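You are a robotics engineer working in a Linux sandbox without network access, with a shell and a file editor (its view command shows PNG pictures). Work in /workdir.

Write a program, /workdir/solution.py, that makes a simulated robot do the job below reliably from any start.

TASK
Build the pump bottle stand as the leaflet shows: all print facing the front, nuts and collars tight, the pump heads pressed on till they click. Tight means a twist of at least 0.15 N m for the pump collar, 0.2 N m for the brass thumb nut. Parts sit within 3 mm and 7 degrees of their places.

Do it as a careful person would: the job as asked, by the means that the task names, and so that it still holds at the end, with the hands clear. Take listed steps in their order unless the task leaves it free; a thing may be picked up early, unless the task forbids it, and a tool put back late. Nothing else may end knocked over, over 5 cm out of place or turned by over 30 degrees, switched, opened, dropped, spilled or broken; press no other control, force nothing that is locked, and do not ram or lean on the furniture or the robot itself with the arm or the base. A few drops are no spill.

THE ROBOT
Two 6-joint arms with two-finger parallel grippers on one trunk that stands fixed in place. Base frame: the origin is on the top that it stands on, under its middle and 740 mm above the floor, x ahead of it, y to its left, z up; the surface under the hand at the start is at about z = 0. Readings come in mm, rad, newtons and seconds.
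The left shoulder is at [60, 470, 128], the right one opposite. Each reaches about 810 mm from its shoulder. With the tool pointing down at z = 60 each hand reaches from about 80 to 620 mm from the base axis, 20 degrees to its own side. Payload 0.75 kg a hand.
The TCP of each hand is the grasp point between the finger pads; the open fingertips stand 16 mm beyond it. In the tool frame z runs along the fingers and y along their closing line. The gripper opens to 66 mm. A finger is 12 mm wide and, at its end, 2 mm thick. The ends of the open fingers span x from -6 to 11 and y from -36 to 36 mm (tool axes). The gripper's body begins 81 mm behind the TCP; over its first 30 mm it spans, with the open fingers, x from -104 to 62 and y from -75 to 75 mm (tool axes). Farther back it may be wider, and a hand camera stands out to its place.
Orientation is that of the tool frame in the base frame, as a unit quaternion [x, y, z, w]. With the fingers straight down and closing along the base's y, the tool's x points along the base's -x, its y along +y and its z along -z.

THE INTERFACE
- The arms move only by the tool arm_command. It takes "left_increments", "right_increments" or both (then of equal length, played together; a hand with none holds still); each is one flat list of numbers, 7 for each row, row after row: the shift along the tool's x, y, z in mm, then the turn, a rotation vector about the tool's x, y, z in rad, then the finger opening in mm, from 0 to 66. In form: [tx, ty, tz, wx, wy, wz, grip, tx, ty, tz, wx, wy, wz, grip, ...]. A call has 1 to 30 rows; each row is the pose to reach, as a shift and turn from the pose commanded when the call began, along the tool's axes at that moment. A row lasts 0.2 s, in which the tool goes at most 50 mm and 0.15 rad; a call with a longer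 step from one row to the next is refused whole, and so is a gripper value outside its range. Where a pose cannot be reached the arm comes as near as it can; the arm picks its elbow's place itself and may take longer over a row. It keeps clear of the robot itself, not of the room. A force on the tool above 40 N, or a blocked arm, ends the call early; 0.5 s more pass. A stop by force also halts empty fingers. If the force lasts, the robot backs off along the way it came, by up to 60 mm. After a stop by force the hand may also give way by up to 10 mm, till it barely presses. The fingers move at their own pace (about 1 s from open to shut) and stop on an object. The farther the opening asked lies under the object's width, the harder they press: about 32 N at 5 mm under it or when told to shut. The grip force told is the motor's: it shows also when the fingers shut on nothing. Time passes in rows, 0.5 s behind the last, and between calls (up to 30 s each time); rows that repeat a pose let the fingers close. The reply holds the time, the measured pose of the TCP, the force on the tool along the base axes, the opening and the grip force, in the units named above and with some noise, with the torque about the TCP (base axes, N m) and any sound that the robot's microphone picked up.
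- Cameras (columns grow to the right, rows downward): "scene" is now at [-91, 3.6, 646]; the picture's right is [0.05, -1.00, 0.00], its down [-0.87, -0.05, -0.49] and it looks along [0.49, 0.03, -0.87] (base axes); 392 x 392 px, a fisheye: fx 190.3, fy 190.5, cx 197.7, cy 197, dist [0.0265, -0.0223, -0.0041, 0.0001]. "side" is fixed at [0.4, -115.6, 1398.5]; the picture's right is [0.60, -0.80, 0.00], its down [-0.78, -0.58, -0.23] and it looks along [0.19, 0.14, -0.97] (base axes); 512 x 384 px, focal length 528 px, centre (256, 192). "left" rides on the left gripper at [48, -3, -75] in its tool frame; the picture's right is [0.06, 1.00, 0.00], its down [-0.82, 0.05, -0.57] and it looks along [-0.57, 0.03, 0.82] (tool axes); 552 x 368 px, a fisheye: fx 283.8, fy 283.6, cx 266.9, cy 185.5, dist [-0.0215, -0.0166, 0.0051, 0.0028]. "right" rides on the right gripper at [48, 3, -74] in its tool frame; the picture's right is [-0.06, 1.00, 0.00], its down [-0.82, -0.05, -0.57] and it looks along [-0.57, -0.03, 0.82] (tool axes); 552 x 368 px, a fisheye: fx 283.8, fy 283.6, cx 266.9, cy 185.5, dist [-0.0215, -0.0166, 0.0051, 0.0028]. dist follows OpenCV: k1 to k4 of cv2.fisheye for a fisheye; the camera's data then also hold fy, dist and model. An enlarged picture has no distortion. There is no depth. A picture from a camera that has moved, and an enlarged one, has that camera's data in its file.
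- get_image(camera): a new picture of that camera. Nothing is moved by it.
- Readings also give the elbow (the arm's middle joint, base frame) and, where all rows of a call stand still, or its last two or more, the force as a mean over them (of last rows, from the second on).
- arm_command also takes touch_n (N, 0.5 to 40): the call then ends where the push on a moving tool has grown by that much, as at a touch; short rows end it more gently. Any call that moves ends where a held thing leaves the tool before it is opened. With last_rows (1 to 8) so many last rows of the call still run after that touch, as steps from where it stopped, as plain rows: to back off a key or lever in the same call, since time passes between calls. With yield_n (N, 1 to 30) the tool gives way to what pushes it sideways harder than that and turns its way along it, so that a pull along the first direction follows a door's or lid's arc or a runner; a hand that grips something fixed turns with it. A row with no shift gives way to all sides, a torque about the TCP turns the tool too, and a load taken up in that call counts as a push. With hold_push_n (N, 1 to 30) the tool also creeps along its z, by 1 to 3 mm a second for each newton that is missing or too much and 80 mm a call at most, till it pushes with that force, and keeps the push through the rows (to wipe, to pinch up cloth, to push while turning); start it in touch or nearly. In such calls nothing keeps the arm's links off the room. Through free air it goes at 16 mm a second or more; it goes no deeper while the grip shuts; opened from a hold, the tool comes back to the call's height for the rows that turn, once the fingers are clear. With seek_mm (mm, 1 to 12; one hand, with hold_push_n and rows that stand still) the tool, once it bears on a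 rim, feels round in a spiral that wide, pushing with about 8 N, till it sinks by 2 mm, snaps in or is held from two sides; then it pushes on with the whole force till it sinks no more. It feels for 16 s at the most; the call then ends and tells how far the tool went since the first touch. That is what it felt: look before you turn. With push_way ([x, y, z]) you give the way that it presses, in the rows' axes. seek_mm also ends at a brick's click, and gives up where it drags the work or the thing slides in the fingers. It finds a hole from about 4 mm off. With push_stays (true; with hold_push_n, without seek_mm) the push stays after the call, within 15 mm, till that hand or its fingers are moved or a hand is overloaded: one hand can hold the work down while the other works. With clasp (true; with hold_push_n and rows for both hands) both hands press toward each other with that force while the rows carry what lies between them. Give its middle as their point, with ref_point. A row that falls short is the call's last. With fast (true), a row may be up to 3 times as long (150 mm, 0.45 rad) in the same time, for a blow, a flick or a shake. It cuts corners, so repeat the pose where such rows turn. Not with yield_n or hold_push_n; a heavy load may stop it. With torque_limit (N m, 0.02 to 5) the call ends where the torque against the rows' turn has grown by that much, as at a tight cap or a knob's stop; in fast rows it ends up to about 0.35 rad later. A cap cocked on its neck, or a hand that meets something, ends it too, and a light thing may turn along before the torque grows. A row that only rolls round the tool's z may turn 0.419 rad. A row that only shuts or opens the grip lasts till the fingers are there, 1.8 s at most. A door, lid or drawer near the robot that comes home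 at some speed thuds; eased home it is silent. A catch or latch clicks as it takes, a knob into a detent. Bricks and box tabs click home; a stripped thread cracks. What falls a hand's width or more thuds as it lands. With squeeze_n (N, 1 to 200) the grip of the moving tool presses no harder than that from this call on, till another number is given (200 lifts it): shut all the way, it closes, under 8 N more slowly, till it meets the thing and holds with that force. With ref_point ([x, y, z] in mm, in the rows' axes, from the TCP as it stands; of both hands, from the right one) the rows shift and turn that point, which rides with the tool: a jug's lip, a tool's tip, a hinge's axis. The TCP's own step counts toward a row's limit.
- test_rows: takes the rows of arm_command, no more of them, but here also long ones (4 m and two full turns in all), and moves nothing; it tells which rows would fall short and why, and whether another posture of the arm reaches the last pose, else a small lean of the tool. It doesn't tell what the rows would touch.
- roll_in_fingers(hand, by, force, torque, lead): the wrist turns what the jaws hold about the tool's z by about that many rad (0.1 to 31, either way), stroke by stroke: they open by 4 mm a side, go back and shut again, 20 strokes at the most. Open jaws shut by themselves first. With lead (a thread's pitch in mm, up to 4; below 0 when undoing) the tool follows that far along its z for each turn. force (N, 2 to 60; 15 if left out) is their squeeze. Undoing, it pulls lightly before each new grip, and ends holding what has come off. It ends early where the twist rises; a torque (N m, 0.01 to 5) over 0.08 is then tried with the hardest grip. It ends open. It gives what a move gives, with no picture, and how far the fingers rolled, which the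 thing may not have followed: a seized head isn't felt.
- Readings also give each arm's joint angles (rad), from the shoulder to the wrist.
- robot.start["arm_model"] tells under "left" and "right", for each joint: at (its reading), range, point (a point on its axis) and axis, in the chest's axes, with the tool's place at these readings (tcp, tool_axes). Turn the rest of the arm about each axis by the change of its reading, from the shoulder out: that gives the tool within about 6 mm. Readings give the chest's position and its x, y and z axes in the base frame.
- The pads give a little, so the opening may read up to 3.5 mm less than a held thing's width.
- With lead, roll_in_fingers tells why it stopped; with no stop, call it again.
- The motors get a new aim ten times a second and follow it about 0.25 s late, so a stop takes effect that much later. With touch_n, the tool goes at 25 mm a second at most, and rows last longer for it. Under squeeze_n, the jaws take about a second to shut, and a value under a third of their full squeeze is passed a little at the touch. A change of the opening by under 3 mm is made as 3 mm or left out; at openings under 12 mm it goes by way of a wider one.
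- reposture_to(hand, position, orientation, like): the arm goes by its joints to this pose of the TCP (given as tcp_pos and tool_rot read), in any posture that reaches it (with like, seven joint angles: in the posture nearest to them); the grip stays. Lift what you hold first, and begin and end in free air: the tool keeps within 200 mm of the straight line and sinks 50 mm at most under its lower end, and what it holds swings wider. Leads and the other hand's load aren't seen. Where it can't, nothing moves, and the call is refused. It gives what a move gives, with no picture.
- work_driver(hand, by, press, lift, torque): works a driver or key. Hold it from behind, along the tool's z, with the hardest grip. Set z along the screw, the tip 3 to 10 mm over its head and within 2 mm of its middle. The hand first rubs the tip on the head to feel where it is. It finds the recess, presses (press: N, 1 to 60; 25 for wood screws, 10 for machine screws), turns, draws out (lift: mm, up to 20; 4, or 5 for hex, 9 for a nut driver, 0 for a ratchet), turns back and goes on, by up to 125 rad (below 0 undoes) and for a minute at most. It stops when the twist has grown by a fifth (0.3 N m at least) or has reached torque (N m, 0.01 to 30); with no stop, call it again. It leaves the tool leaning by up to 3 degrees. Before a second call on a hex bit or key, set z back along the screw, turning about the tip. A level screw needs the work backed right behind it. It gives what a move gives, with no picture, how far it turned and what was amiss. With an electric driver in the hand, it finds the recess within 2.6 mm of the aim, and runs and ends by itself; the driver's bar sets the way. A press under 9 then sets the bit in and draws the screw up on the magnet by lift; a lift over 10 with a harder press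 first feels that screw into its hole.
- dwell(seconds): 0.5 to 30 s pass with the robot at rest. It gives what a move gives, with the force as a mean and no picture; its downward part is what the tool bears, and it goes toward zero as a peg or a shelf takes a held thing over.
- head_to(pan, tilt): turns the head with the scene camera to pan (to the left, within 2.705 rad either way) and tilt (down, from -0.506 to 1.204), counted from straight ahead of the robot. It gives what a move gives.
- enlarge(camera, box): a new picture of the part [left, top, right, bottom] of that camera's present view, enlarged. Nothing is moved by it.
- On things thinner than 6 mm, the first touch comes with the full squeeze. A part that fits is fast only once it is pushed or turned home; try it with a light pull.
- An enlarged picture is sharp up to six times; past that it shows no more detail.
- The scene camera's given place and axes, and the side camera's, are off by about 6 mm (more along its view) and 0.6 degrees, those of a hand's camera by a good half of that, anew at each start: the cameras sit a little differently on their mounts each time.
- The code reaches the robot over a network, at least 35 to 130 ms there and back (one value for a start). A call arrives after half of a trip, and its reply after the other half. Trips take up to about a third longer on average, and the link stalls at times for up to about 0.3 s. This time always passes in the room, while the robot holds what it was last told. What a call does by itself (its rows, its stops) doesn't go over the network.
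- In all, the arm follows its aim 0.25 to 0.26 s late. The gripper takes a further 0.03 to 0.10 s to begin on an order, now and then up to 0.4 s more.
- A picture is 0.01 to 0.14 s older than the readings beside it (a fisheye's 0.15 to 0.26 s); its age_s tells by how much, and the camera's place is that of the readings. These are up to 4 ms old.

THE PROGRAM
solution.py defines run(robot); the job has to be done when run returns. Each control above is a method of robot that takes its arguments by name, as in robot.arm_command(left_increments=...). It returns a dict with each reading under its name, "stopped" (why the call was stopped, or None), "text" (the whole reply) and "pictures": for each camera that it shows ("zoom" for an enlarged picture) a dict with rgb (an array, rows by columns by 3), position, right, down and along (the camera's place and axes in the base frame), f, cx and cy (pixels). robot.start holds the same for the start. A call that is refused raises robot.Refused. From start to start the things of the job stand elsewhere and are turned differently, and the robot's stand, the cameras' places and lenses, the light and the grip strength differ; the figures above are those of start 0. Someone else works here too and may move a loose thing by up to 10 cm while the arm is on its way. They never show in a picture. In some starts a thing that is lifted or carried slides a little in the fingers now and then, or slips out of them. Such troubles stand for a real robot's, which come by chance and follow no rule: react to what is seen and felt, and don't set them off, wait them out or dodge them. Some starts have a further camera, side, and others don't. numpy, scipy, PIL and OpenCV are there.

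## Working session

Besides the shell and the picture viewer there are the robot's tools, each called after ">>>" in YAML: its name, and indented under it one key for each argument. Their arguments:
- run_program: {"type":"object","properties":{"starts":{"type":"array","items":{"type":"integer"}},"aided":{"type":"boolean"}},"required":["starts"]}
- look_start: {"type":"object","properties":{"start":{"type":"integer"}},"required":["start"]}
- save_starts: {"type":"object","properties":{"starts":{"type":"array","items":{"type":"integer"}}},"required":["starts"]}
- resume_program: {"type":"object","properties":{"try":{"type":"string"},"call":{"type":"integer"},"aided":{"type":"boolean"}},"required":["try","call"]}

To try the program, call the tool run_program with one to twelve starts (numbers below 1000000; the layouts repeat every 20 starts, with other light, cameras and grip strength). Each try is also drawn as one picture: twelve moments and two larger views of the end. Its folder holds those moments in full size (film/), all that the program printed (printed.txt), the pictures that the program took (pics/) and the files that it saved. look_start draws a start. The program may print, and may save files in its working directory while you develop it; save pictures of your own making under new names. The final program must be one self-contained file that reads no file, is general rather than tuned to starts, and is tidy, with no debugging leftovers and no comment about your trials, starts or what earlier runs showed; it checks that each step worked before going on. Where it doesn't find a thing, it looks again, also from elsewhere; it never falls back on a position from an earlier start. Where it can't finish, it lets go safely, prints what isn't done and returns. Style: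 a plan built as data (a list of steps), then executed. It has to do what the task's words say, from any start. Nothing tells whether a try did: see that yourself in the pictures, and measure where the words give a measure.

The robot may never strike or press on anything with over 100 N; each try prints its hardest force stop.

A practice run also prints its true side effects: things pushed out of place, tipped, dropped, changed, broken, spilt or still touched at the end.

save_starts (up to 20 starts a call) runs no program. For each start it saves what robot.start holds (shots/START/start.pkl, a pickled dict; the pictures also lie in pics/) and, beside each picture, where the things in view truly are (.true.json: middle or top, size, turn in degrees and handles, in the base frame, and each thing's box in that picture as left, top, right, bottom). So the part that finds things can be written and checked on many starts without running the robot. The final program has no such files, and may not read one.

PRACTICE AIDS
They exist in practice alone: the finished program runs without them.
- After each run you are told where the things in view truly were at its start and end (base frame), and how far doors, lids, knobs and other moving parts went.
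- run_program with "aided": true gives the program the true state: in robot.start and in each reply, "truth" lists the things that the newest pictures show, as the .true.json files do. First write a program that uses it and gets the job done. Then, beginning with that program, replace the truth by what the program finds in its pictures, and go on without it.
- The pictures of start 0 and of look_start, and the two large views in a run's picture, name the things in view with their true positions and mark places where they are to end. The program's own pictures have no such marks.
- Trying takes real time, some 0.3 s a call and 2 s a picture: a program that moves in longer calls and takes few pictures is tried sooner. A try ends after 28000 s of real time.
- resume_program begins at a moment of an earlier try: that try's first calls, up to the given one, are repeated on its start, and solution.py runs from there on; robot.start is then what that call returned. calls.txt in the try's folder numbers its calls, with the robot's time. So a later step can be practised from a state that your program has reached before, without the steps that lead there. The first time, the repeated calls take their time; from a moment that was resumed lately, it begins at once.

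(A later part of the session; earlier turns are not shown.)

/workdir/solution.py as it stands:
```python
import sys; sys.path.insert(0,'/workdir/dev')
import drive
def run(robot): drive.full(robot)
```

View /workdir/pics/t.png

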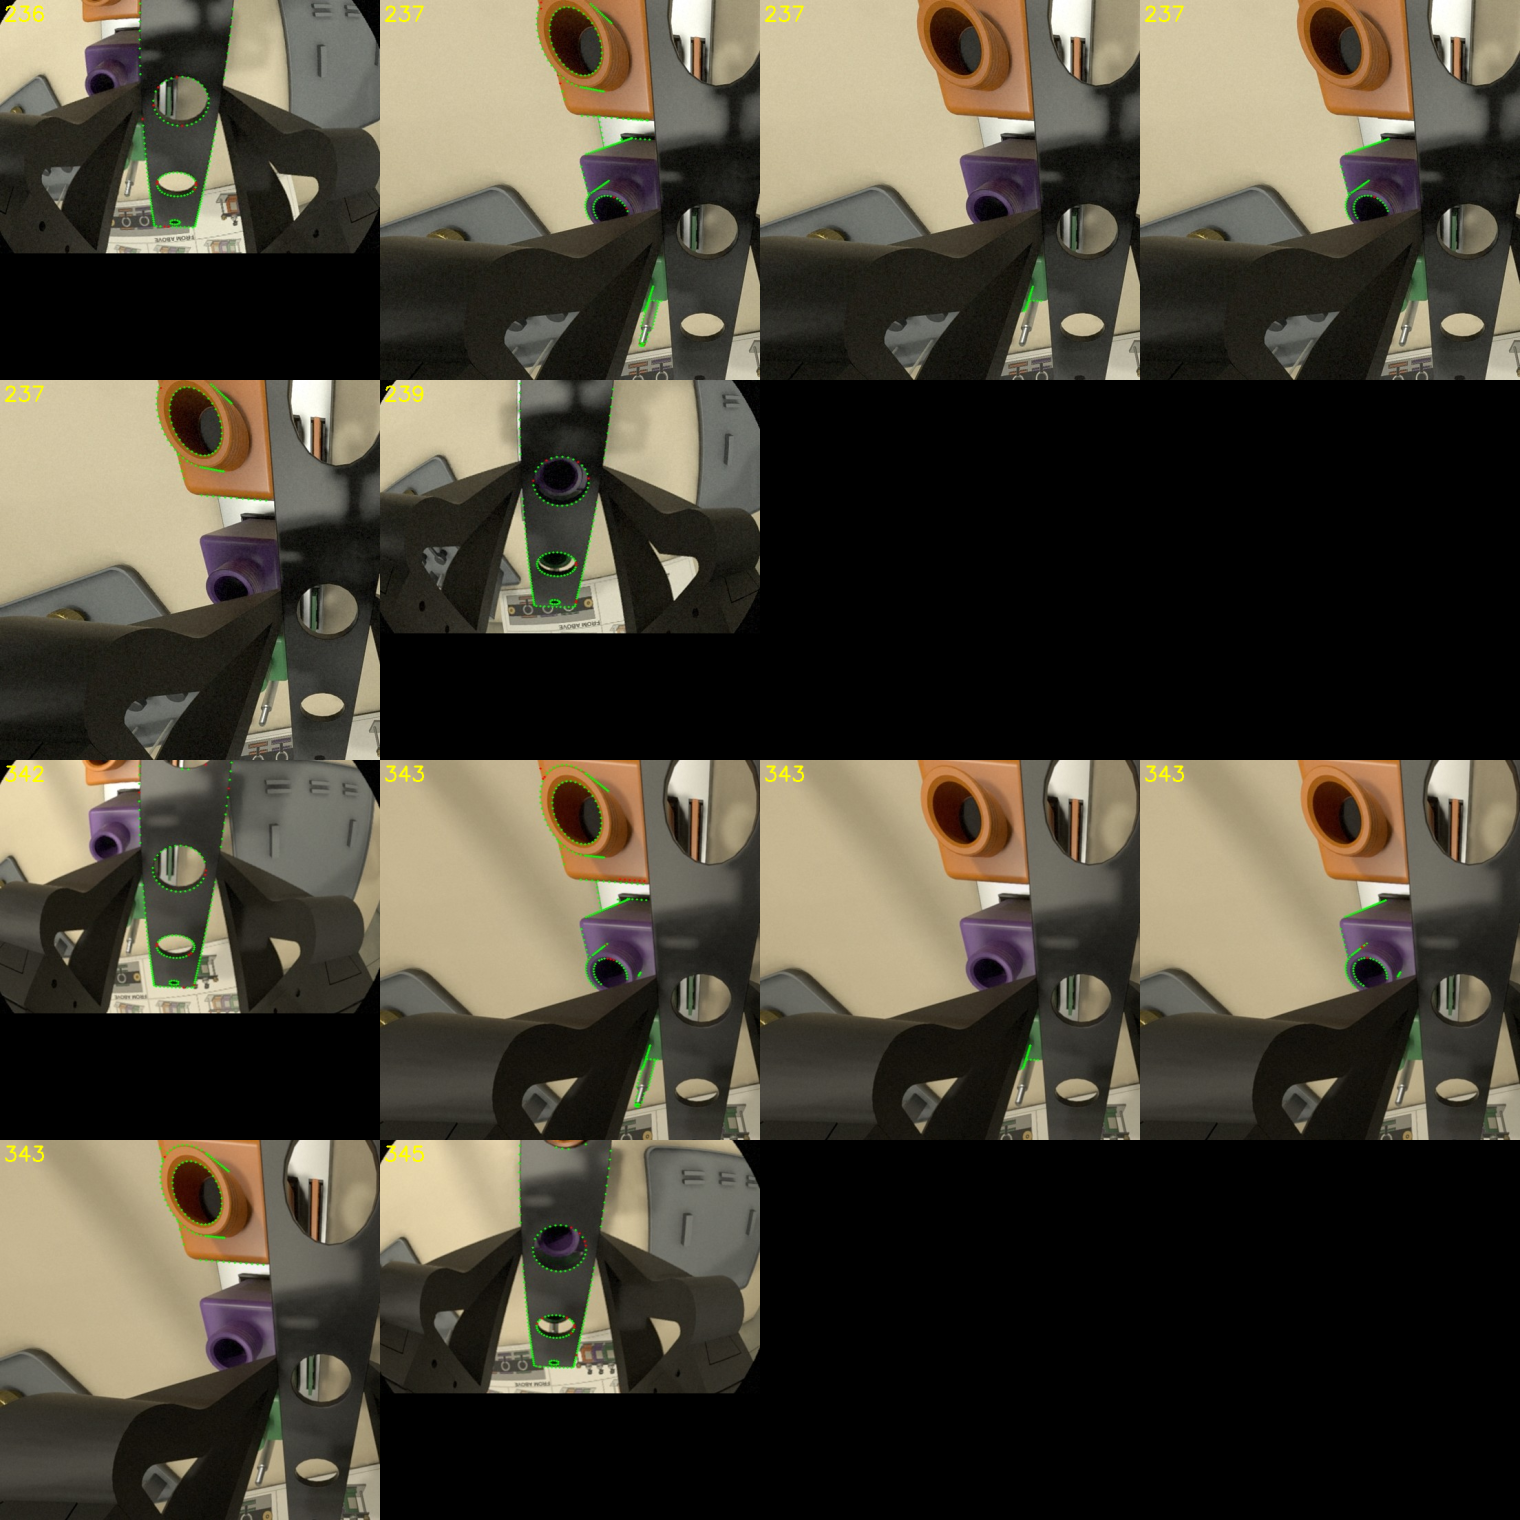

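```bash
cd /workdir; awk -F'[][]' '$2>=512 && $2<=680' runs/047_start206/log.txt | grep -v "settle" | cut -c1-150 | head -32; for s in 202 204 205; do echo; echo $s; awk -F'[][]' '$2>=30 && $2<=105' runs/047_start$s/log.txt | grep "drag\|!\|recover\|spot" | cut -c1-220; done
```

```text
   [513] see stand: ok 0.56/0.84 s1.6 d=[ 0.3 -6.   0.3] [-0.  -0.1  3.2]
   [513] see right thumb nut: ok 0.84/0.84 s1.7 d=[-0.3 -0.5 -0.1] [-0.   0.3 -0. ]
   [513] CONFIRM right thumb nut True [ 0.2 -1.4  0.8] tilt 0.6 yaw -0.0 |  | bottle stand [240.0, 1.0, 62.0] y161.0 t0
   [517] see shampoo pump body: ok 0.81/0.80 s2.4 d=[ 3.6 -4.1  1.4] [ 0.4 -0.3 -0. ]
   [519] see shampoo pump body: ok 0.87/0.87 s0.9 d=[-0.1  0.3  0.3] [ 0.  -0.1  0. ]
   [521] grip 0 -> 11.7 force 32.8
   [523] see shampoo pump body (held): ok 0.76/0.73/0.73/0.72 s0.9 d=[-0.  -1.  -0.3] [ 0.4 -0.1  0. ]
   [526] see shampoo pump body (held): ok 0.66/0.71/0.71/0.70 s1.0 d=[0.1 0.  0.3] [ 0.1 -0.2  0. ]
   [527] see stand: ok 0.83/0.82 s3.4 d=[-1.6  1.7 -1.3] [ 0.4 -0.1 -0.5]
   [527] see shampoo bottle: ok 0.95 s1.5 d=[0.1 0.5 0.2] [ 0.1 -0.2 -0.3]
   [529] see shampoo pump body (held): ok 0.77/0.80/0.80/0.79 s1.0 d=[0.  0.2 0.4] [-0. -0.  0.]
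   [530] see stand: ok 0.83/0.83 s2.0 d=[ 0.5  0.8 -0.1] [ 0.2 -0.1  0.1]
   [530] see shampoo bottle: ok 0.94 s1.0 d=[-0.   0.2  0.2] [ 0.   0.  -0.1]
   [537] sink False [-1.67 -1.87  2.17] [ 0.9  0.4 10. ]
   [539] see shampoo pump body (held): ok 0.82/0.84/0.83/0.79 s3.0 d=[ 0.1  0.9 -0.5] [ 0.2 -0.4  0.1]
   [540] see stand: ok 0.84/0.84 s1.6 d=[-0.4 -0.2 -0.5] [-0.  -0.  -0.1]
   [540] see shampoo bottle: ok 0.95 s0.9 d=[-0.  -0.2  0.2] [-0.1 -0.1 -0.1]
   [542] see shampoo pump body (held): ok 0.78/0.80/0.80/0.73 s2.6 d=[-0.  -0.6  0.7] [ 0.5 -0.1  0. ]
   [543] see stand: ok 0.83/0.83 s1.2 d=[ 0.2 -0.  -0.4] [ 0.1 -0.   0. ]
   [543] see shampoo bottle: ok 0.95 s0.7 d=[-0.1 -0.1  0.1] [ 0.   0.  -0.2]
   [550] sink False [-0.72 -1.35  2.88] [-2.9 -4.5  8.1]
   [552] see shampoo pump body (held): ok 0.81/0.80/0.80/0.79 s2.5 d=[ 0.1  0.7 -0.7] [-0.3 -0.1  0. ]
   [553] see stand: ok 0.81/0.81 s1.9 d=[ 0.1  1.  -0.5] [0.  0.1 0.1]
   [553] see shampoo bottle: ok 0.95 s1.0 d=[-0.2 -0.1  0.2] [-0.   0.1 -0.1]
   [555] see shampoo pump body (held): ok 0.80/0.82/0.85/0.82 s2.7 d=[-0.  -0.7  0.7] [ 0.5 -0.   0. ]
   [556] see stand: ok 0.83/0.83 s1.7 d=[ 0.1 -0.5  0.1] [ 0.1 -0.1 -0.1]
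   [556] see shampoo bottle: ok 0.94 s1.1 d=[ 0.2 -0.2  0.1] [-0.  -0.2  0.2]
   [563] sink False [-0.54 -1.16  3.01] [-2.3 -6.6  6.3]
   [565] see shampoo pump body (held): ok 0.82/0.82/0.81/0.81 s0.2 d=[-0. -0. -0.] [ 0.1 -0.   0. ]
   [566] see stand: ok 0.84/0.85 s1.9 d=[-0.6  1.1 -0.3] [ 0.1  0.1 -0. ]
   [566] see shampoo bottle: ok 0.93 s1.0 d=[-0.2  0.1  0.1] [0.  0.1 0.1]
   [568] see shampoo pump body (held): ok 0.80/0.84/0.84/0.84 s0.5 d=[0.  0.1 0.2] [-0.1  0.  -0. ]

202
   [35] drag [307.93 -97.39] -93 118.0 [ 210.14 -173.5 ]
   [45] drag [256.98 -70.1 ] -114 118.0 [174.34 -83.84]
   [52] ! stopped in row 11 (right hand): the held thing left the tool; the commanded pose is now the measured one
!! recover [52] [('left', 66.0, None), ('right', 0.0, None)] bottle stand [234.0, -9.0, 62.0] y-132.0 t0
   [59] recovered [236.87  -9.62   0.  ] None | bottle stand [234.0, -9.0, 62.0] y-132.0 t0 | bottle stand [234.0, -9.0, 62.0] y-132.0 t0
   [59] drag [236.87  -9.62] -132 -118.0 [402.68 -17.72]
   [69] drag [288.76 -58.68] -159 118.0 [174.12  -1.84]
   [83] drag [283.28  -4.29] 178 -118.0 [355.88 -39.4 ]
   [95] drag [236.52 -17.97] 169 118.0 [134.12  41.31]

204
   [53] drag [290.64  31.05] -92 118.0 [213.12  50.49]
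   [58] ! stopped in row 10 (right hand): the held thing left the tool; the commanded pose is now the measured one
!! recover [58] [('left', 66.0, None), ('right', 0.0, None)] bottle stand [260.0, 80.0, 62.0] y-101.0 t0
   [65] recovered [263.79  78.41   0.05] None | bottle stand [260.0, 80.0, 62.0] y-101.0 t0 | bottle stand [260.0, 80.0, 62.0] y-101.0 t0
   [72] spot stand (array([263.96,  78.63,  -0.03]), -102, 0)
   [72] spot shampoo bottle (array([437.03, 338.27,   4.  ]), -3, 0)
   [72] spot conditioner bottle (array([431.94, 274.14,   4.02]), 19, 0)
   [72] spot body wash bottle (array([445.56, 422.74,   3.97]), -6, 0)
   [72] spot locking bar (array([337.28, 345.2 ,  14.98]), 85, 0)
   [72] spot shampoo sign (array([252.88, 282.03,   3.99]), 96, 0)
   [72] spot conditioner sign False
   [72] spot body wash sign (array([262.47, 352.82,   4.  ]), 84, 0)
   [72] spot shampoo pump body False
   [72] spot conditioner pump body False
   [72] spot body wash pump body False
   [72] spot left thumb nut (array([ 251.27, -231.68,    3.97]), 0, 0)
   [72] spot right thumb nut (array([ 233.7 , -292.28,    4.02]), 0, 0)
   [72] spot shampoo pump head (array([ 377.31, -201.8 ,    4.01]), -91, 0)
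   [72] spot conditioner pump head (array([ 376.47, -272.23,    4.01]), -90, 0)
   [72] spot body wash pump head (array([ 376.03, -342.39,    4.01]), -90, 0)
   [72] spot shampoo pump collar (array([ 306.52, -201.74,    3.98]), 0, 0)
   [72] spot conditioner pump collar (array([ 306.29, -271.78,    3.97]), 0, 0)
   [72] spot body wash pump collar (array([ 530.04, -236.51,    3.98]), 0, 0)
   [75] spot shampoo pump body (array([ 445.42, -204.35,  103.3 ]), 0, 1)
   [78] spot conditioner pump body (array([196.54, -39.34, 105.74]), 0, 1)
   [81] spot body wash pump body (array([ 444.86, -274.85,  103.4 ]), 0, 1)
   [81] drag [263.99  78.67] -102 -118.0 [377.94 174.78]
   [92] drag [316.1   73.63] -122 -118.0 [401.51  44.98]
   [104] drag [314.15 -17.85] -145 118.0 [174.12  97.02]

205
   [35] drag [303.93  14.26] -61 118.0 [248.2  -95.57]
   [45] drag [238.23  18.18] -86 -118.0 [348.35 116.09]
   [58] drag [305.11  12.56] -113 118.0 [175.89 -35.49]
   [69] drag [255.91  42.95] -136 -118.0 [401.41 -15.24]
   [75] ! stops so far: 1, the hardest at 40 N | stopped in row 17 (left hand): the force on the tool passed its limit at 40 N (the readings are from after the stop); the commanded pose is now the measured one
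!! recover [75] [('left', 10.3, None), ('right', 43.7, None)] bottle stand [271.0, -30.0, 62.0] y-169.0 t0
   [82] recovered [277.48 -33.52   0.  ] None | bottle stand [271.0, -30.0, 62.0] y-169.0 t0 | bottle stand [271.0, -30.0, 62.0] y-169.0 t0
   [82] drag [277.48 -33.52] -169 118.0 [174.12  48.83]
   [93] drag [286.08  24.15] 168 -118.0 [355.88 -32.36]
```

```bash
cd /workdir; ls; ls src dev; wc -l src/*; cat dev/make.sh; cat dev/sub.py
```

```text
dev
pics
runs
shots
solution.py
src
start0
dev:
__pycache__
ba.py
c1.py
c2.py
c3.py
c4.py
c5.py
d1.py
d2.py
d3.py
drive.py
f1.py
f2.py
f3.py
f4.py
f5.py
f6.py
f7.py
f8.py
g1.py
k0.py
k1.py
k2.py
k3.py
k4.py
kin.py
lib.py
make.sh
ov.py
rig.py
sub.py
t1.py
tile.py
vis0.py
x0.py

src:
p1_geometry.py
p2_shape.py
p3_parts.py
p4_view.py
p5_belief.py
p6_kin.py
p7_arm.py
p8_world.py
p9_job.py
   83 src/p1_geometry.py
  119 src/p2_shape.py
  152 src/p3_parts.py
  147 src/p4_view.py
   68 src/p5_belief.py
   78 src/p6_kin.py
  249 src/p7_arm.py
  295 src/p8_world.py
  625 src/p9_job.py
 1816 total
#!/bin/sh
cat /workdir/src/p*.py > ${1:-/workdir/solution.py}
def sub(f,a,b):
    f={'1':'src/p1_geometry.py','2':'src/p2_shape.py','3':'src/p3_parts.py','4':'src/p4_view.py','5':'src/p5_belief.py','6':'src/p6_kin.py','7':'src/p7_arm.py','8':'src/p8_world.py','9':'src/p9_job.py'}.get(str(f),f)
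    s=open('/workdir/'+f).read(); assert s.count(a)==1,(f,a,s.count(a)); open('/workdir/'+f,'w').write(s.replace(a,b))
```

```bash
cd /workdir; cat src/p9*.py
```

```text
# ---------------------------------------------------------------- how each part is handled

def grip(height, yaw, lean=0):
    """A tool pose in a part's frame, with the finger ends at that height (angles in degrees)."""
    return downward(0, 0, height, yaw * DEG, lean * DEG) @ flat(z=-FINGER_END)


# store: its height in the tray; seat: its y and z on the stand; entry and floor: how far over
# its seat it meets the stand, and how far down it goes by itself; top: its height; width: its
# width in the fingers; same: the turn after which it looks the same; aside: a shift of the tool
# that lets the camera see past it.
Handling = namedtuple('Handling', 'store seat entry floor top width same grips aside')

ANY_TURN, NO_TURN = 15 * DEG, 360 * DEG
HANDLING = {
    SIGN: Handling(TRAY_FLOOR, (SLOT_Y, 8), 8, 0, 26, 46, NO_TURN,
                   [grip(13, 90, 15), grip(15, 90, 8) @ flat(-4), grip(17, 90) @ flat(-6)], (0, 0)),
    BOTTLE: Handling(TRAY_FLOOR, (0, 8), 14, 0, 122, 24, NO_TURN,
                     [grip(104, yaw) for yaw in (90, 115, 65)], (0, 0)),
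    BAR: Handling(15, (0, 107.5), 22, 1, 5, 38, 180 * DEG,
                  [grip(-1, 180), grip(-1, 180, 12)], (0, 45)),
    THUMB_NUT: Handling(TRAY_FLOOR, (0, 112.3), 11.5, 5.5, 22, 25, ANY_TURN,
                        [grip(5, -90)], (-28, 0)),
    PUMP_BODY: Handling(RACK_TOP, (0, 130), 100, 0, 32, 13, ANY_TURN, [grip(6, -90, 10)], (0, 0)),
    PUMP_COLLAR: Handling(TRAY_FLOOR, (0, 119.5), 43, 7, 17, 32, ANY_TURN,
                          [grip(4, -90)], (-28, 0)),
    PUMP_HEAD: Handling(TRAY_FLOOR, (0, 150), 12.5, 6.5, 25, 25, NO_TURN,
                        [grip(13, -90, lean) for lean in (-5, 0, 5)], (-28, 0))}


def level(side, yaw, height=0.0, tilt=0.0):
    """A doubt about a thing that stands on something."""
    return [side, side, height, tilt, tilt, yaw]


FOUND, NUDGED, SHOVED, MOVED = level(3, 4, 0.3, 0.1), level(1, 1), level(8, 8), level(35, 12)
FOUND_ASTRAY, JUST_GRIPPED = level(3, 4, 2.5, 1), [1.2, 0.4, 1.2, 0.7, 1.5, 1.5]
SLIDES = ([0.4, 0.1, 0.4, 0.2, 0.5, 0.5], [2, 0.3, 2, 0.5, 2, 12], [2, 0.3, 2, 0.5, 12, 2],
          [5, 0.5, 6, 2, 4, 4])
TABLE_VIEWS = [((300, 0, 0), 200), ((330, 300, 0), 210), ((330, -300, 0), 210)]
SEARCH_SPOTS = [(300, 320), (400, 250), (350, 60), (200, 120)]
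WORK_X, WORK_Y, WORK_YAW, TURNING_X = 245.0, 8.0, 160 * DEG, 285.0
LIGHT_GRIP, FULL_GRIP, TWIST = 15, 200, 0.3
ATTEMPTS = 6


class Builder:
    """Carries out the steps of the plan."""

    def __init__(self, robot, plan):
        self.robot, self.plan, self.belief = robot, plan, Belief()
        self.troubles = Trouble, robot.Refused, np.linalg.LinAlgError
        self.arms = {name: Arm(name, self.belief, robot) for name in MOUNTS}
        self.parts = {step.name: Thing(step.name, step.kind, self.belief, step.colour)
                      for step in plan}
        self.stand = self.parts['stand']
        self.rack = Thing('rack', RACK, self.belief)
        self.things = [*self.parts.values(), self.rack]
        self.eyes = Eyes(robot, self.belief, self.things)

    def of_kind(self, kind):
        return [part for part in self.parts.values() if part.kind is kind]

    def carry_out(self, step):
        """Try a step till it has worked; tells whether it has."""
        for attempt in range(ATTEMPTS):
            try:
                if attempt:
                    self.recover(step)
                step.action(self, step)
                return True
            except self.troubles as trouble:
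                print(f'{step.name}: {trouble}')
        return False

    def finish(self):
        """Put down what is still held and take both hands away."""
        for arm in self.arms.values():
            for action in (self.withdraw, self.put_back, self.park):
                try:
                    action(arm)
                except self.troubles as trouble:
                    print(f'{arm.name} hand: {trouble}')

    # ------------------------------------------------------------ getting about

    def ceiling(self):
        """A height that clears everything on the table."""
        tops = [thing.points[:, 2].max() for thing in self.parts.values()
                if thing.known and not isinstance(thing.parent, Arm)]
        return max([STUD_TOP + 15] + tops) + 18

    def cruise(self, arm, T, **options):
        """Go up, across over everything, and down to T."""
        height = self.ceiling()
        if arm.lowest(arm.tool)[2] < height - 8:
            arm.travel(arm.raised(arm.tool, height), pace=15)
        above = arm.raised(T, height)
        if not arm.aim_known:
            arm.restore_aim(arm.q - arm.lag(arm.q))
        arm.travel(above, T, **options)

    def park(self, arm):
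        if norm((arm.tool - arm.parking)[:3, 3]) > 40:
            self.cruise(arm, arm.parking)

    def take(self, hand):
        """Give the room over the table to one arm."""
        self.park(self.arms['right' if hand == 'left' else 'left'])
        return self.arms[hand]

    def clearance(self, T, opening, but):
        """How far the gripper at T stays from the other things."""
        points = apply(T, gripper_points(opening))
        gaps = [points[:, 2].min()]
        for thing in self.things:
            if thing is not but and thing.known:
                local = apply(inv(thing.T), points)
                gaps += [(local @ planes[:, :3].T + planes[:, 3]).max(1).min()
                         for planes in thing.kind.shape.solids]
        return min(gaps)

    # ------------------------------------------------------------ finding

    def survey(self):
        """Clear the view and look for all parts."""
        for arm in self.arms.values():
            arm.restore_aim(arm.joints_for(arm.parking))
            self.park(arm)
        self.eyes.turn_head(0.0, 1.0)
        views = [self.eyes.overview(*where) for where in TABLE_VIEWS]
        for kind in (STAND, BOTTLE, BAR, SIGN, PUMP_BODY, THUMB_NUT, PUMP_HEAD, PUMP_COLLAR):
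            height = HANDLING[kind].store if kind is not STAND else 0
            for part in self.of_kind(kind):
                self.spot(views, part, [flat(z=height)], FOUND)
        pumps = [pump for pump in self.of_kind(PUMP_BODY) if pump.known]
        places = np.array([pump.T[:2, 3] for pump in pumps])
        if len(pumps) > 1:
            along = np.linalg.svd(places - places.mean(0))[2][0]
            self.rack.put(flat(*places.mean(0), 0, math.atan2(along[1], along[0])), level(6, 0))
            for pump in pumps:
                pump.put(inv(self.rack.T) @ pump.T, FOUND, self.rack)

    def spot(self, views, part, rests, doubt):
        """Search the views for a part, and note where it has its print; tells whether found."""
        view = self.eyes.find(views, part, rests, doubt)
        if view and part.kind.lettering is not None:
            part.printed = np.zeros(round(2 * math.pi / part.kind.period))
            self.eyes.read_print(view, part)
        return view is not None

    def locate(self, part):
        """Find a part whose place is not known: from the head, else with the hands' cameras."""
        if part.known:
            return
        rests, doubt = [flat()], FOUND
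        if part is not self.stand:
            heights = {TRAY_FLOOR, HANDLING[part.kind].store}
            rests, doubt = [flat(z=height) for height in heights], FOUND_ASTRAY
        for arm in self.arms.values():
            self.park(arm)
        if self.spot([self.eyes.overview(*where) for where in TABLE_VIEWS], part, rests, doubt):
            return
        for hand, (x, y) in itertools.product(self.arms, SEARCH_SPOTS):
            arm = self.take(hand)
            place = np.array([x, y * arm.side, 0])
            T = downward(*place[:2], 210, math.atan2(*(place - arm.shoulder)[1::-1]))
            if arm.held is None:
                self.cruise(arm, arm.within_reach(T @ flat(15)), grip=66, rest=2)
                if self.spot([self.eyes.shoot(arm, place + 130 * circle(8))], part, rests, doubt):
                    return
        raise Trouble(f'the {part.name} is not found')

    def calibrate(self, arm):
        """Look at the stand from several sides, which shows the arm's errors."""
        before = self.belief.mean.copy(), self.belief.cov.copy()
        middle, seen, gauged = self.stand.T[:3, 3], 0, False
        heading = math.atan2(*(middle - arm.shoulder)[1::-1])
        for swing, z, lean in ((35, 200, 0), (-35, 200, 0), (-105, 190, 0), (-15, 180, 20),
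                               (85, 180, 10)):
            T = downward(*middle[:2], z, heading + arm.side * swing * DEG, lean * DEG)
            T = arm.within_reach(flat(*(30 * unit(arm.shoulder - middle))[:2]) @ T @ flat(40))
            self.cruise(arm, T, grip=66, rest=2)
            gauged = gauged or self.eyes.gauge_fingers(arm)
            seen += self.eyes.look(arm, self.stand) is not None
        self.park(arm)
        arm.calibrated = seen >= 4 and self.eyes.measure(self.eyes.overview(*TABLE_VIEWS[0]),
                                                         self.stand)
        if not arm.calibrated:
            self.belief.mean, self.belief.cov = before
            raise Trouble('the stand is not where it was seen')

    # ------------------------------------------------------------ after trouble

    def recover(self, step):
        """Get the hands clear and find out where the stand and the step's part are now."""
        part = self.parts[step.name]
        for arm in self.arms.values():
            self.withdraw(arm)
            self.park(arm)
        if self.stand.known:
            view = self.eyes.overview(self.stand.T[:3, 3], 250)
            if not self.eyes.measure(view, self.stand, NUDGED, SHOVED, MOVED):
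                self.stand.lose()
        self.locate(self.stand)
        if part is self.stand:
            return
        arm = self.arms[step.hand]
        if arm.held and not self.eyes.look(arm, part, *SLIDES, margin=20):
            self.put_back(arm)
        if part.parent is self.stand:
            self.look_over(arm, step)
        elif arm.held is None:
            part.lose()

    def withdraw(self, arm):
        """Stop pressing and open an empty hand; a part that has fallen out counts as lost."""
        arm.relax()
        part = arm.held
        if part and arm.opening < HANDLING[part.kind].width - 6:
            step = next(step for step in self.plan if step.name == part.name)
            if norm((part.T - self.goal(step))[:2, 3]) < 15:
                part.put(self.seat(step), level(1, 3, 3, 2), self.stand)
            else:
                part.lose()
            arm.held = None
        if arm.held is None and arm.grip == 0:
            arm.set_grip(arm.opening + 12, squeeze_n=FULL_GRIP)

    def put_back(self, arm):
        """Set a held part down where it was taken from."""
        part = arm.held
        if part is None:
            return
        T = part.home @ inv(part.local)
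        self.cruise(arm, arm.within_reach(flat(z=HANDLING[part.kind].entry + 10) @ T))
        arm.lower(arm.within_reach(T), pace=5)
        arm.relax()
        arm.set_grip(arm.opening + 12)
        arm.held = None
        part.put(part.home, SHOVED)

    def look_over(self, arm, step):
        """Measure anew a part that is believed to be at its seat; it may turn out to be lost."""
        part, how = self.parts[step.name], HANDLING[step.kind]
        T = self.stand.T @ self.seat(step) @ how.grips[0] @ flat(15)
        self.cruise(arm, arm.raised(T, part.points[:, 2].max() + 25), grip=66, rest=2)
        if not self.see_on_stand(arm, step):
            part.lose()

    # ------------------------------------------------------------ the stand

    def set_up(self, step):
        """Walk the stand, post by post, to where both arms reach all of it."""
        if not self.rack.known:
            self.survey()
        for part in (self.stand, *self.of_kind(BAR), *self.of_kind(PUMP_BODY)):
            self.locate(part)
        for hand, arm in self.arms.items():
            if not arm.calibrated:
                self.calibrate(self.take(hand))
        left = self.parts['locking bar'].T[1, 3] - 140
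        right = max(pump.T[1, 3] for pump in self.of_kind(PUMP_BODY)) + 55
        goal = flat(WORK_X, np.clip(WORK_Y, right + 100, left - 90), 0, WORK_YAW)
        posts = np.array([-POST_X * X, POST_X * X])
        for _ in range(16):
            T, aim = self.stand.T, goal
            swing = wrap(WORK_YAW - yaw_of(T))
            if abs(swing) > 25 * DEG:
                stride = (35 + 25 * abs(T[0, 0])) * DEG
                yaw = yaw_of(T) + np.clip(swing, -stride, stride)
                across = min(1, 1.5 * abs(math.sin(yaw)))
                aim = flat(TURNING_X, across * (left + right) / 2, 0, yaw)
            off = norm(apply(aim, posts) - apply(T, posts))
            if aim is goal and off.max() < 10:
                return
            self.drag_post(posts[off.argmax()], apply(aim, posts[off.argmax()]))
        raise Trouble('the stand does not get to its place')

    def drag_post(self, post, place):
        """Pull one post to a place, along the jaws' line; the stand swings about its other end."""
        stand, start = self.stand, apply(self.stand.T, post)
        arm = self.take(min(self.arms.values(), key=lambda arm: max(
            norm(point - arm.shoulder) for point in (start, place))).name)
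        facing = np.cross(place - start, Z)
        facing *= np.sign(facing @ (X + unit(start - arm.shoulder)))
        hold = grip(46, math.atan2(facing[1], facing[0]) / DEG) @ flat(-3)

        def over(point, height=0.0):
            return arm.within_reach(flat(*point[:2], height) @ hold)

        self.cruise(arm, over(start, 105), grip=44, rest=2)
        self.see_stand(arm)
        start = apply(stand.T, post)
        arm.travel(over(start, 60), over(start), pace=12)
        arm.settle(over(start), side=1.5, height=5, angle=3 * DEG)
        arm.set_grip(0)
        if arm.opening < 5:
            raise Trouble('the grip on a post failed')
        arm.travel(over(place, 8), pace=10, free=False)
        for _ in range(3):
            if norm((over(place) - arm.tool)[:2, 3]) > 4:
                arm.play([arm.aim + 0.8 * (arm.joints_to_reach(over(place)) - arm.q)] * 2)
        end = place + (arm.tool - over(place))[:3, 3] * [1, 1, 0]
        arm.travel(over(end), free=False)
        arm.set_grip(44)
        tail = apply(stand.T, -1.1 * post)
        for point in np.linspace(start, end, 20):
            ahead = unit(point - tail)
            tail = point - 2.1 * POST_X * ahead
        yaw = math.atan2(*(ahead * np.sign(post[0]))[1::-1])
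        stand.put(flat(*end[:2], 0, yaw) @ flat(*-post), level(8, 4))
        arm.travel(over(end, 115), pace=15, rest=2)
        self.see_stand(arm)

    def see_stand(self, arm):
        if not self.eyes.look(arm, self.stand, NUDGED, SHOVED):
            raise Trouble('the stand is not where it was seen')

    # ------------------------------------------------------------ picking up

    def seat(self, step):
        """Where a part belongs, in the stand's frame."""
        return flat(step.x, *HANDLING[step.kind].seat)

    def choose_grip(self, arm, part, step):
        """A turn of the part's frame and a grip that suit both its place and its seat."""
        how, choices = HANDLING[part.kind], []
        seat = self.stand.T @ self.seat(step)
        front = 0 if part.printed is None else part.printed.argmax() * part.kind.period
        for rank, hold in enumerate(how.grips):
            for angle in front + np.arange(0, 2 * math.pi - 0.01, how.same):
                T = part.T @ flat(yaw=angle) @ hold
                if all(arm.can_reach(flat(z=z) @ P) for P in (T, seat @ hold) for z in (0, 30)):
                    room = min(self.clearance(flat(z=z) @ T, how.width + 12, part) for z in (0, 20))
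                    roll = abs(arm.joints_for(T)[5])
                    choices.append((rank + 0.3 * roll + max(0, 5 - room), angle, rank))
        for _, angle, rank in sorted(choices):
            if not arm.meets_robot(part.T @ flat(yaw=angle) @ how.grips[rank]):
                return flat(yaw=angle), how.grips[rank]
        raise Trouble(f'the {part.name} is out of reach')

    def pick(self, arm, part, step):
        how = HANDLING[part.kind]
        for _ in range(5):
            spin, hold = self.choose_grip(arm, part, step)
            clear = how.top - apply(hold, FINGER_END * Z)[2]
            T = arm.within_reach(flat(z=clear + 40) @ part.T @ spin @ hold @ flat(18))
            self.cruise(arm, T, grip=min(66, how.width + 20), rest=2)
            view = self.eyes.look(arm, part, NUDGED, SHOVED, margin=15)
            if not view:
                raise Trouble(f'the {part.name} is not where it was seen')
            if part.printed is None:
                break
            front, before = part.printed.argmax(), part.printed.max()
            self.eyes.read_print(view, part)
            if part.printed[front] > before + 0.3:
                part.printed = np.roll(part.printed, -front)
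                part.base, spin = part.base @ spin, flat()
                break
            part.printed[front] = min(part.printed[front], before - 0.5)
        else:
            raise Trouble(f'no print is seen on the {part.name}')

        def over(height):
            return flat(z=height) @ part.T @ spin @ hold

        arm.travel(over(clear + 8), pace=12, rest=2, grip=how.width + 12)
        if not self.eyes.look(arm, part, level(0.5, 0.5), SHOVED):
            raise Trouble(f'the {part.name} is not where it was seen')
        arm.settle(over(clear + 8), side=1.2, height=4, angle=1.5 * DEG)
        arm.travel(over(0), pace=8)
        arm.settle(over(0), side=1.5, height=1.5, angle=1.5 * DEG)
        arm.set_grip(0)
        if not -4.5 < arm.opening - how.width < 2:
            raise Trouble(f'the grip on the {part.name} failed')
        if part.parent is not self.stand:
            part.home = part.T @ spin
        local = inv(arm.tool) @ part.T @ spin
        part.put(flat(y=-apply(local, apply(hold, FINGER_END * Z))[1]) @ local, JUST_GRIPPED, arm,
                 flat(z=10))
        arm.held = part
        arm.travel(arm.within_reach(flat(z=how.entry + 12) @ arm.tool), pace=8, rest=2)
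        self.check_held(arm)

    def check_held(self, arm):
        """Measure how the part sits in the fingers."""
        part = arm.held
        if (arm.opening < HANDLING[part.kind].width - 6
                or not self.eyes.look(arm, part, *SLIDES, margin=10)):
            raise Trouble(f'the {part.name} is not seen in the fingers')

    # ------------------------------------------------------------ putting in

    def guides(self, step):
        """The things on the stand that the part goes onto."""
        below = {PUMP_BODY: BOTTLE, PUMP_COLLAR: PUMP_BODY, PUMP_HEAD: PUMP_BODY}.get(step.kind)
        return [self.parts[other.name] for other in self.plan
                if other.kind is below and other.x == step.x]

    def goal(self, step):
        """Where the part's seat is in the room, centred on the thing under it."""
        T = self.stand.T @ self.seat(step)
        for guide in self.guides(step):
            T[:2, 3] = apply(guide.T, [0, 0, HANDLING[guide.kind].top])[:2]
        return T

    def see_seat(self, arm, step, more=()):
        """Measure the stand and the parts that the step's part has to fit; gives the view."""
        seat = self.stand.T @ self.seat(step)
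        reach = [130, 45, 0] if step.kind is BAR else 45
        view = self.eyes.shoot(arm, [*apply(seat, reach * circle(8)), *more])
        if not self.eyes.measure(view, self.stand, level(0.5, 0.2), SHOVED):
            raise Trouble('the stand is not where it was seen')
        for part in self.of_kind(BOTTLE) if step.kind is BAR else self.guides(step):
            self.eyes.measure(view, part, level(0.3, 0.3, 0.1, 0.2))
        return view

    def over_seat(self, step, height):
        """The tool's pose with the held part that high over its seat."""
        return flat(z=height) @ self.goal(step) @ inv(self.parts[step.name].local)

    def gap(self, step):
        return self.parts[step.name].T[2, 3] - self.goal(step)[2, 3]

    def line_up(self, arm, step):
        """Bring the held part just over the mouth of its seat."""
        how = HANDLING[step.kind]
        aside = arm.within_reach(self.over_seat(step, how.entry + 20) @ flat(*how.aside))
        if norm((aside - arm.tool)[:2, 3]) > 60:
            self.cruise(arm, aside, rest=2)
        else:
            arm.travel(arm.within_reach(self.over_seat(step, how.entry + 20)), aside,
                       pace=8, rest=2)
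        self.check_held(arm)
        self.see_seat(arm, step)
        arm.travel(arm.within_reach(self.over_seat(step, how.entry + 12)),
                   arm.within_reach(self.over_seat(step, how.entry + 6)), pace=8, rest=2)
        self.check_held(arm)
        self.see_seat(arm, step)
        arm.settle(self.over_seat(step, how.entry + 4), arm.held.local[:3, 3], 0.8, 2)

    def sink(self, arm, step):
        """Lower the held part in short stages, wriggling at the mouth and wherever it catches."""
        lip, floor = HANDLING[step.kind].entry, HANDLING[step.kind].floor
        while True:
            aim = max(lip - 7, floor - 3)
            if not arm.wriggle(self.over_seat(step, aim), arm.held.local[:3, 3], 4.5):
                raise Trouble(f'the {arm.name} arm was stopped on its way down')
            if self.gap(step) > max(lip - 3.5, floor + 2):
                return False
            while floor + 2 < self.gap(step) < aim + 3.5:
                aim = max(self.gap(step) - 8, floor - 2)
                arm.lower(self.over_seat(step, aim))
            lip = self.gap(step)
            if lip <= floor + 2:
                return True
            arm.travel(self.over_seat(step, lip + 3), pace=4, free=False)
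            lip += 1

    def bring(self, step):
        """Fetch a part and put it in as far as it goes by itself."""
        part = self.parts[step.name]
        self.locate(part)
        arm = self.take(step.hand)
        if arm.held is None:
            self.pick(arm, part, step)
        arm.heard_click = False
        for _ in range(4):
            self.line_up(arm, step)
            if self.sink(arm, step):
                return
        raise Trouble(f'the {part.name} does not go in')

    def let_go(self, arm, step):
        """Open the fingers; the part now counts as on the stand, though not yet as seated."""
        part, gap = arm.held, self.gap(step)
        arm.relax()
        arm.set_grip(arm.opening + 12)
        arm.held = None
        part.put(flat(z=max(gap, 0)) @ self.seat(step), level(0.7, 2, 2, 1.5), self.stand)

    def see_on_stand(self, arm, step):
        """Measure how a part lies against its seat; tells whether it was seen."""
        part = self.parts[step.name]
        view = self.see_seat(arm, step, part.points)
        return self.eyes.measure(view, part, level(0.3, 1, 1, 0.5), level(2, 6, 5, 4))

    def sits(self, step, gap=2.5):
        """Whether the part, as last seen, is square on its seat and at most that far over it."""
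        part = self.parts[step.name]
        if part.parent is not self.stand:
            return False
        off = inv(self.goal(step)) @ part.T
        return (norm(off[:2, 3]) < 3 and off[2, 3] < gap and tilt_of(off) < 5 * DEG
                and abs(yaw_of(off)) < 5 * DEG)

    def back_off(self, arm, step):
        """Lift the open fingers off a part on the stand and look at it."""
        part = self.parts[step.name]
        arm.travel(arm.raised(arm.tool, part.points[:, 2].max() + 8), pace=8, rest=2)
        if not self.see_on_stand(arm, step):
            raise Trouble(f'the {part.name} is not seen on the stand')

    def confirm(self, step):
        if not self.sits(step):
            raise Trouble(f'the {step.name} does not sit right')
        self.parts[step.name].seated = True

    def place(self, step):
        arm = self.arms[step.hand]
        if not self.sits(step):
            self.bring(step)
            self.let_go(arm, step)
            self.back_off(arm, step)
        self.confirm(step)

    def press_on(self, step):
        """Set a head on its stem and push till it clicks: in the grip, else with the finger ends."""
        arm = self.arms[step.hand]
        if not self.sits(step, HANDLING[step.kind].floor + 1):
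            self.bring(step)
            arm.press()
            self.let_go(arm, step)
            self.back_off(arm, step)
        if not arm.heard_click and self.sits(step, HANDLING[step.kind].floor + 1):
            top = apply(self.parts[step.name].T, HANDLING[step.kind].top * Z)
            T = flat(*top, yaw_of(self.stand.T)) @ grip(0, -90) @ flat(-3.4)
            arm.travel(arm.within_reach(flat(z=8) @ T), pace=8, rest=2, grip=0)
            arm.settle(flat(z=6) @ T, FINGER_END * Z, side=1, height=2, angle=1.5 * DEG)
            arm.lower(flat(z=-1) @ T)
            arm.press()
            arm.travel(arm.within_reach(flat(z=10) @ T), pace=8, grip=40)
            self.back_off(arm, step)
        self.confirm(step)

    # ------------------------------------------------------------ threads

    def screw_on(self, step):
        """Start the thread under a light push, run the part down in strokes and tighten it."""
        arm = self.arms[step.hand]
        if not self.sits(step, HANDLING[step.kind].floor + 2):
            self.bring(step)
            arm.roll_to(arm.ROLL, 0.2, push=2, torque_limit=0.15)
            self.let_go(arm, step)
        for _ in range(12):
            self.regrip(arm, step, -arm.ROLL, LIGHT_GRIP)
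            if not arm.roll_to(arm.ROLL, 0.2, push=2, torque_limit=0.1) and self.tighten(arm, step):
                break
        else:
            raise Trouble(f'the {step.name} does not get tight')
        self.loosen_grip(arm, step)
        self.back_off(arm, step)
        self.confirm(step)

    def loosen_grip(self, arm, step):
        arm.relax()
        arm.set_grip(HANDLING[step.kind].width + 12, squeeze_n=FULL_GRIP)

    def regrip(self, arm, step, angle, squeeze, inset=0.0):
        """Take hold of a part on its thread anew, with the wrist at that angle.

        The inset puts the part nearer to the middle of the pads, which lies off the wrist's axis.
        """
        part, how = self.parts[step.name], HANDLING[step.kind]
        self.loosen_grip(arm, step)
        if not arm.aim_known:
            arm.travel(arm.raised(arm.tool, part.points[:, 2].max() + 12), pace=10)
            arm.restore_aim(arm.q - arm.lag(arm.q))
        arm.roll_to(angle)
        view = self.eyes.shoot(arm, part.points, 25)
        self.eyes.measure(view, self.stand, level(0.7, 0.3), level(4, 2))
        if not self.eyes.measure(view, part, level(0.2, 0, 1.5, 0.3), level(1, 0, 4, 3)):
            raise Trouble(f'the {part.name} is not seen on its thread')
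        height = self.goal(step)[2, 3] + how.grips[0][2, 3]
        T = downward(*part.T[:2, 3], height, yaw_of(arm.tool) + math.pi) @ flat(-inset)
        if arm.tool[2, 3] > height + 12:
            arm.travel(arm.raised(T, part.points[:, 2].max() + 5), T, pace=8)
        arm.settle(T, 8 * Z, side=0.9, height=2, angle=1.2 * DEG)
        arm.set_grip(0, squeeze_n=squeeze)
        if not -4.5 < arm.opening - how.width < 2:
            raise Trouble(f'the grip on the {part.name} failed')

    def tighten(self, arm, step):
        """Turn on in small steps with the full grip; tells whether the twist got high enough."""
        self.regrip(arm, step, -0.8, FULL_GRIP, inset=3)
        twists = []
        while len(twists) < 18 and max(twists, default=0) < TWIST:
            arm.play([arm.aim + 0.04 * np.eye(6)[5]] * 2)
            twists.append(arm.twist)
            if len(twists) == 9 and max(twists) < 0.4 * TWIST:
                break
        return max(twists) > 0.9 * TWIST


# ---------------------------------------------------------------- the plan

Step = namedtuple('Step', 'action name kind colour hand x')
PRODUCTS = [('shampoo', 'green', -PITCH), ('conditioner', 'purple', 0.0),
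            ('body wash', 'orange', PITCH)]

PLAN = [
    Step(Builder.set_up, 'stand', STAND, 'black', None, 0.0),
    *[Step(Builder.place, f'{name} sign', SIGN, colour, 'left', x) for name, colour, x in PRODUCTS],
    *[Step(Builder.place, f'{name} bottle', BOTTLE, colour, 'left', x)
      for name, colour, x in PRODUCTS],
    Step(Builder.place, 'locking bar', BAR, 'black', 'left', 0.0),
    *[Step(Builder.screw_on, f'{name} thumb nut', THUMB_NUT, 'brass', 'right', x)
      for name, x in (('left', -POST_X), ('right', POST_X))],
    *[Step(Builder.place, f'{name} pump body', PUMP_BODY, 'white', 'right', x)
      for name, _, x in PRODUCTS],
    *[Step(Builder.screw_on, f'{name} pump collar', PUMP_COLLAR, 'steel', 'right', x)
      for name, _, x in PRODUCTS],
    *[Step(Builder.press_on, f'{name} pump head', PUMP_HEAD, 'black', 'right', x)
      for name, _, x in PRODUCTS]]


def run(robot):
    builder, left_over = Builder(robot, PLAN), list(PLAN)
    while left_over and builder.carry_out(left_over[0]):
        left_over.pop(0)
    builder.finish()
    print('Not done: ' + ', '.join(step.name for step in left_over) if left_over else 'Done.')
```

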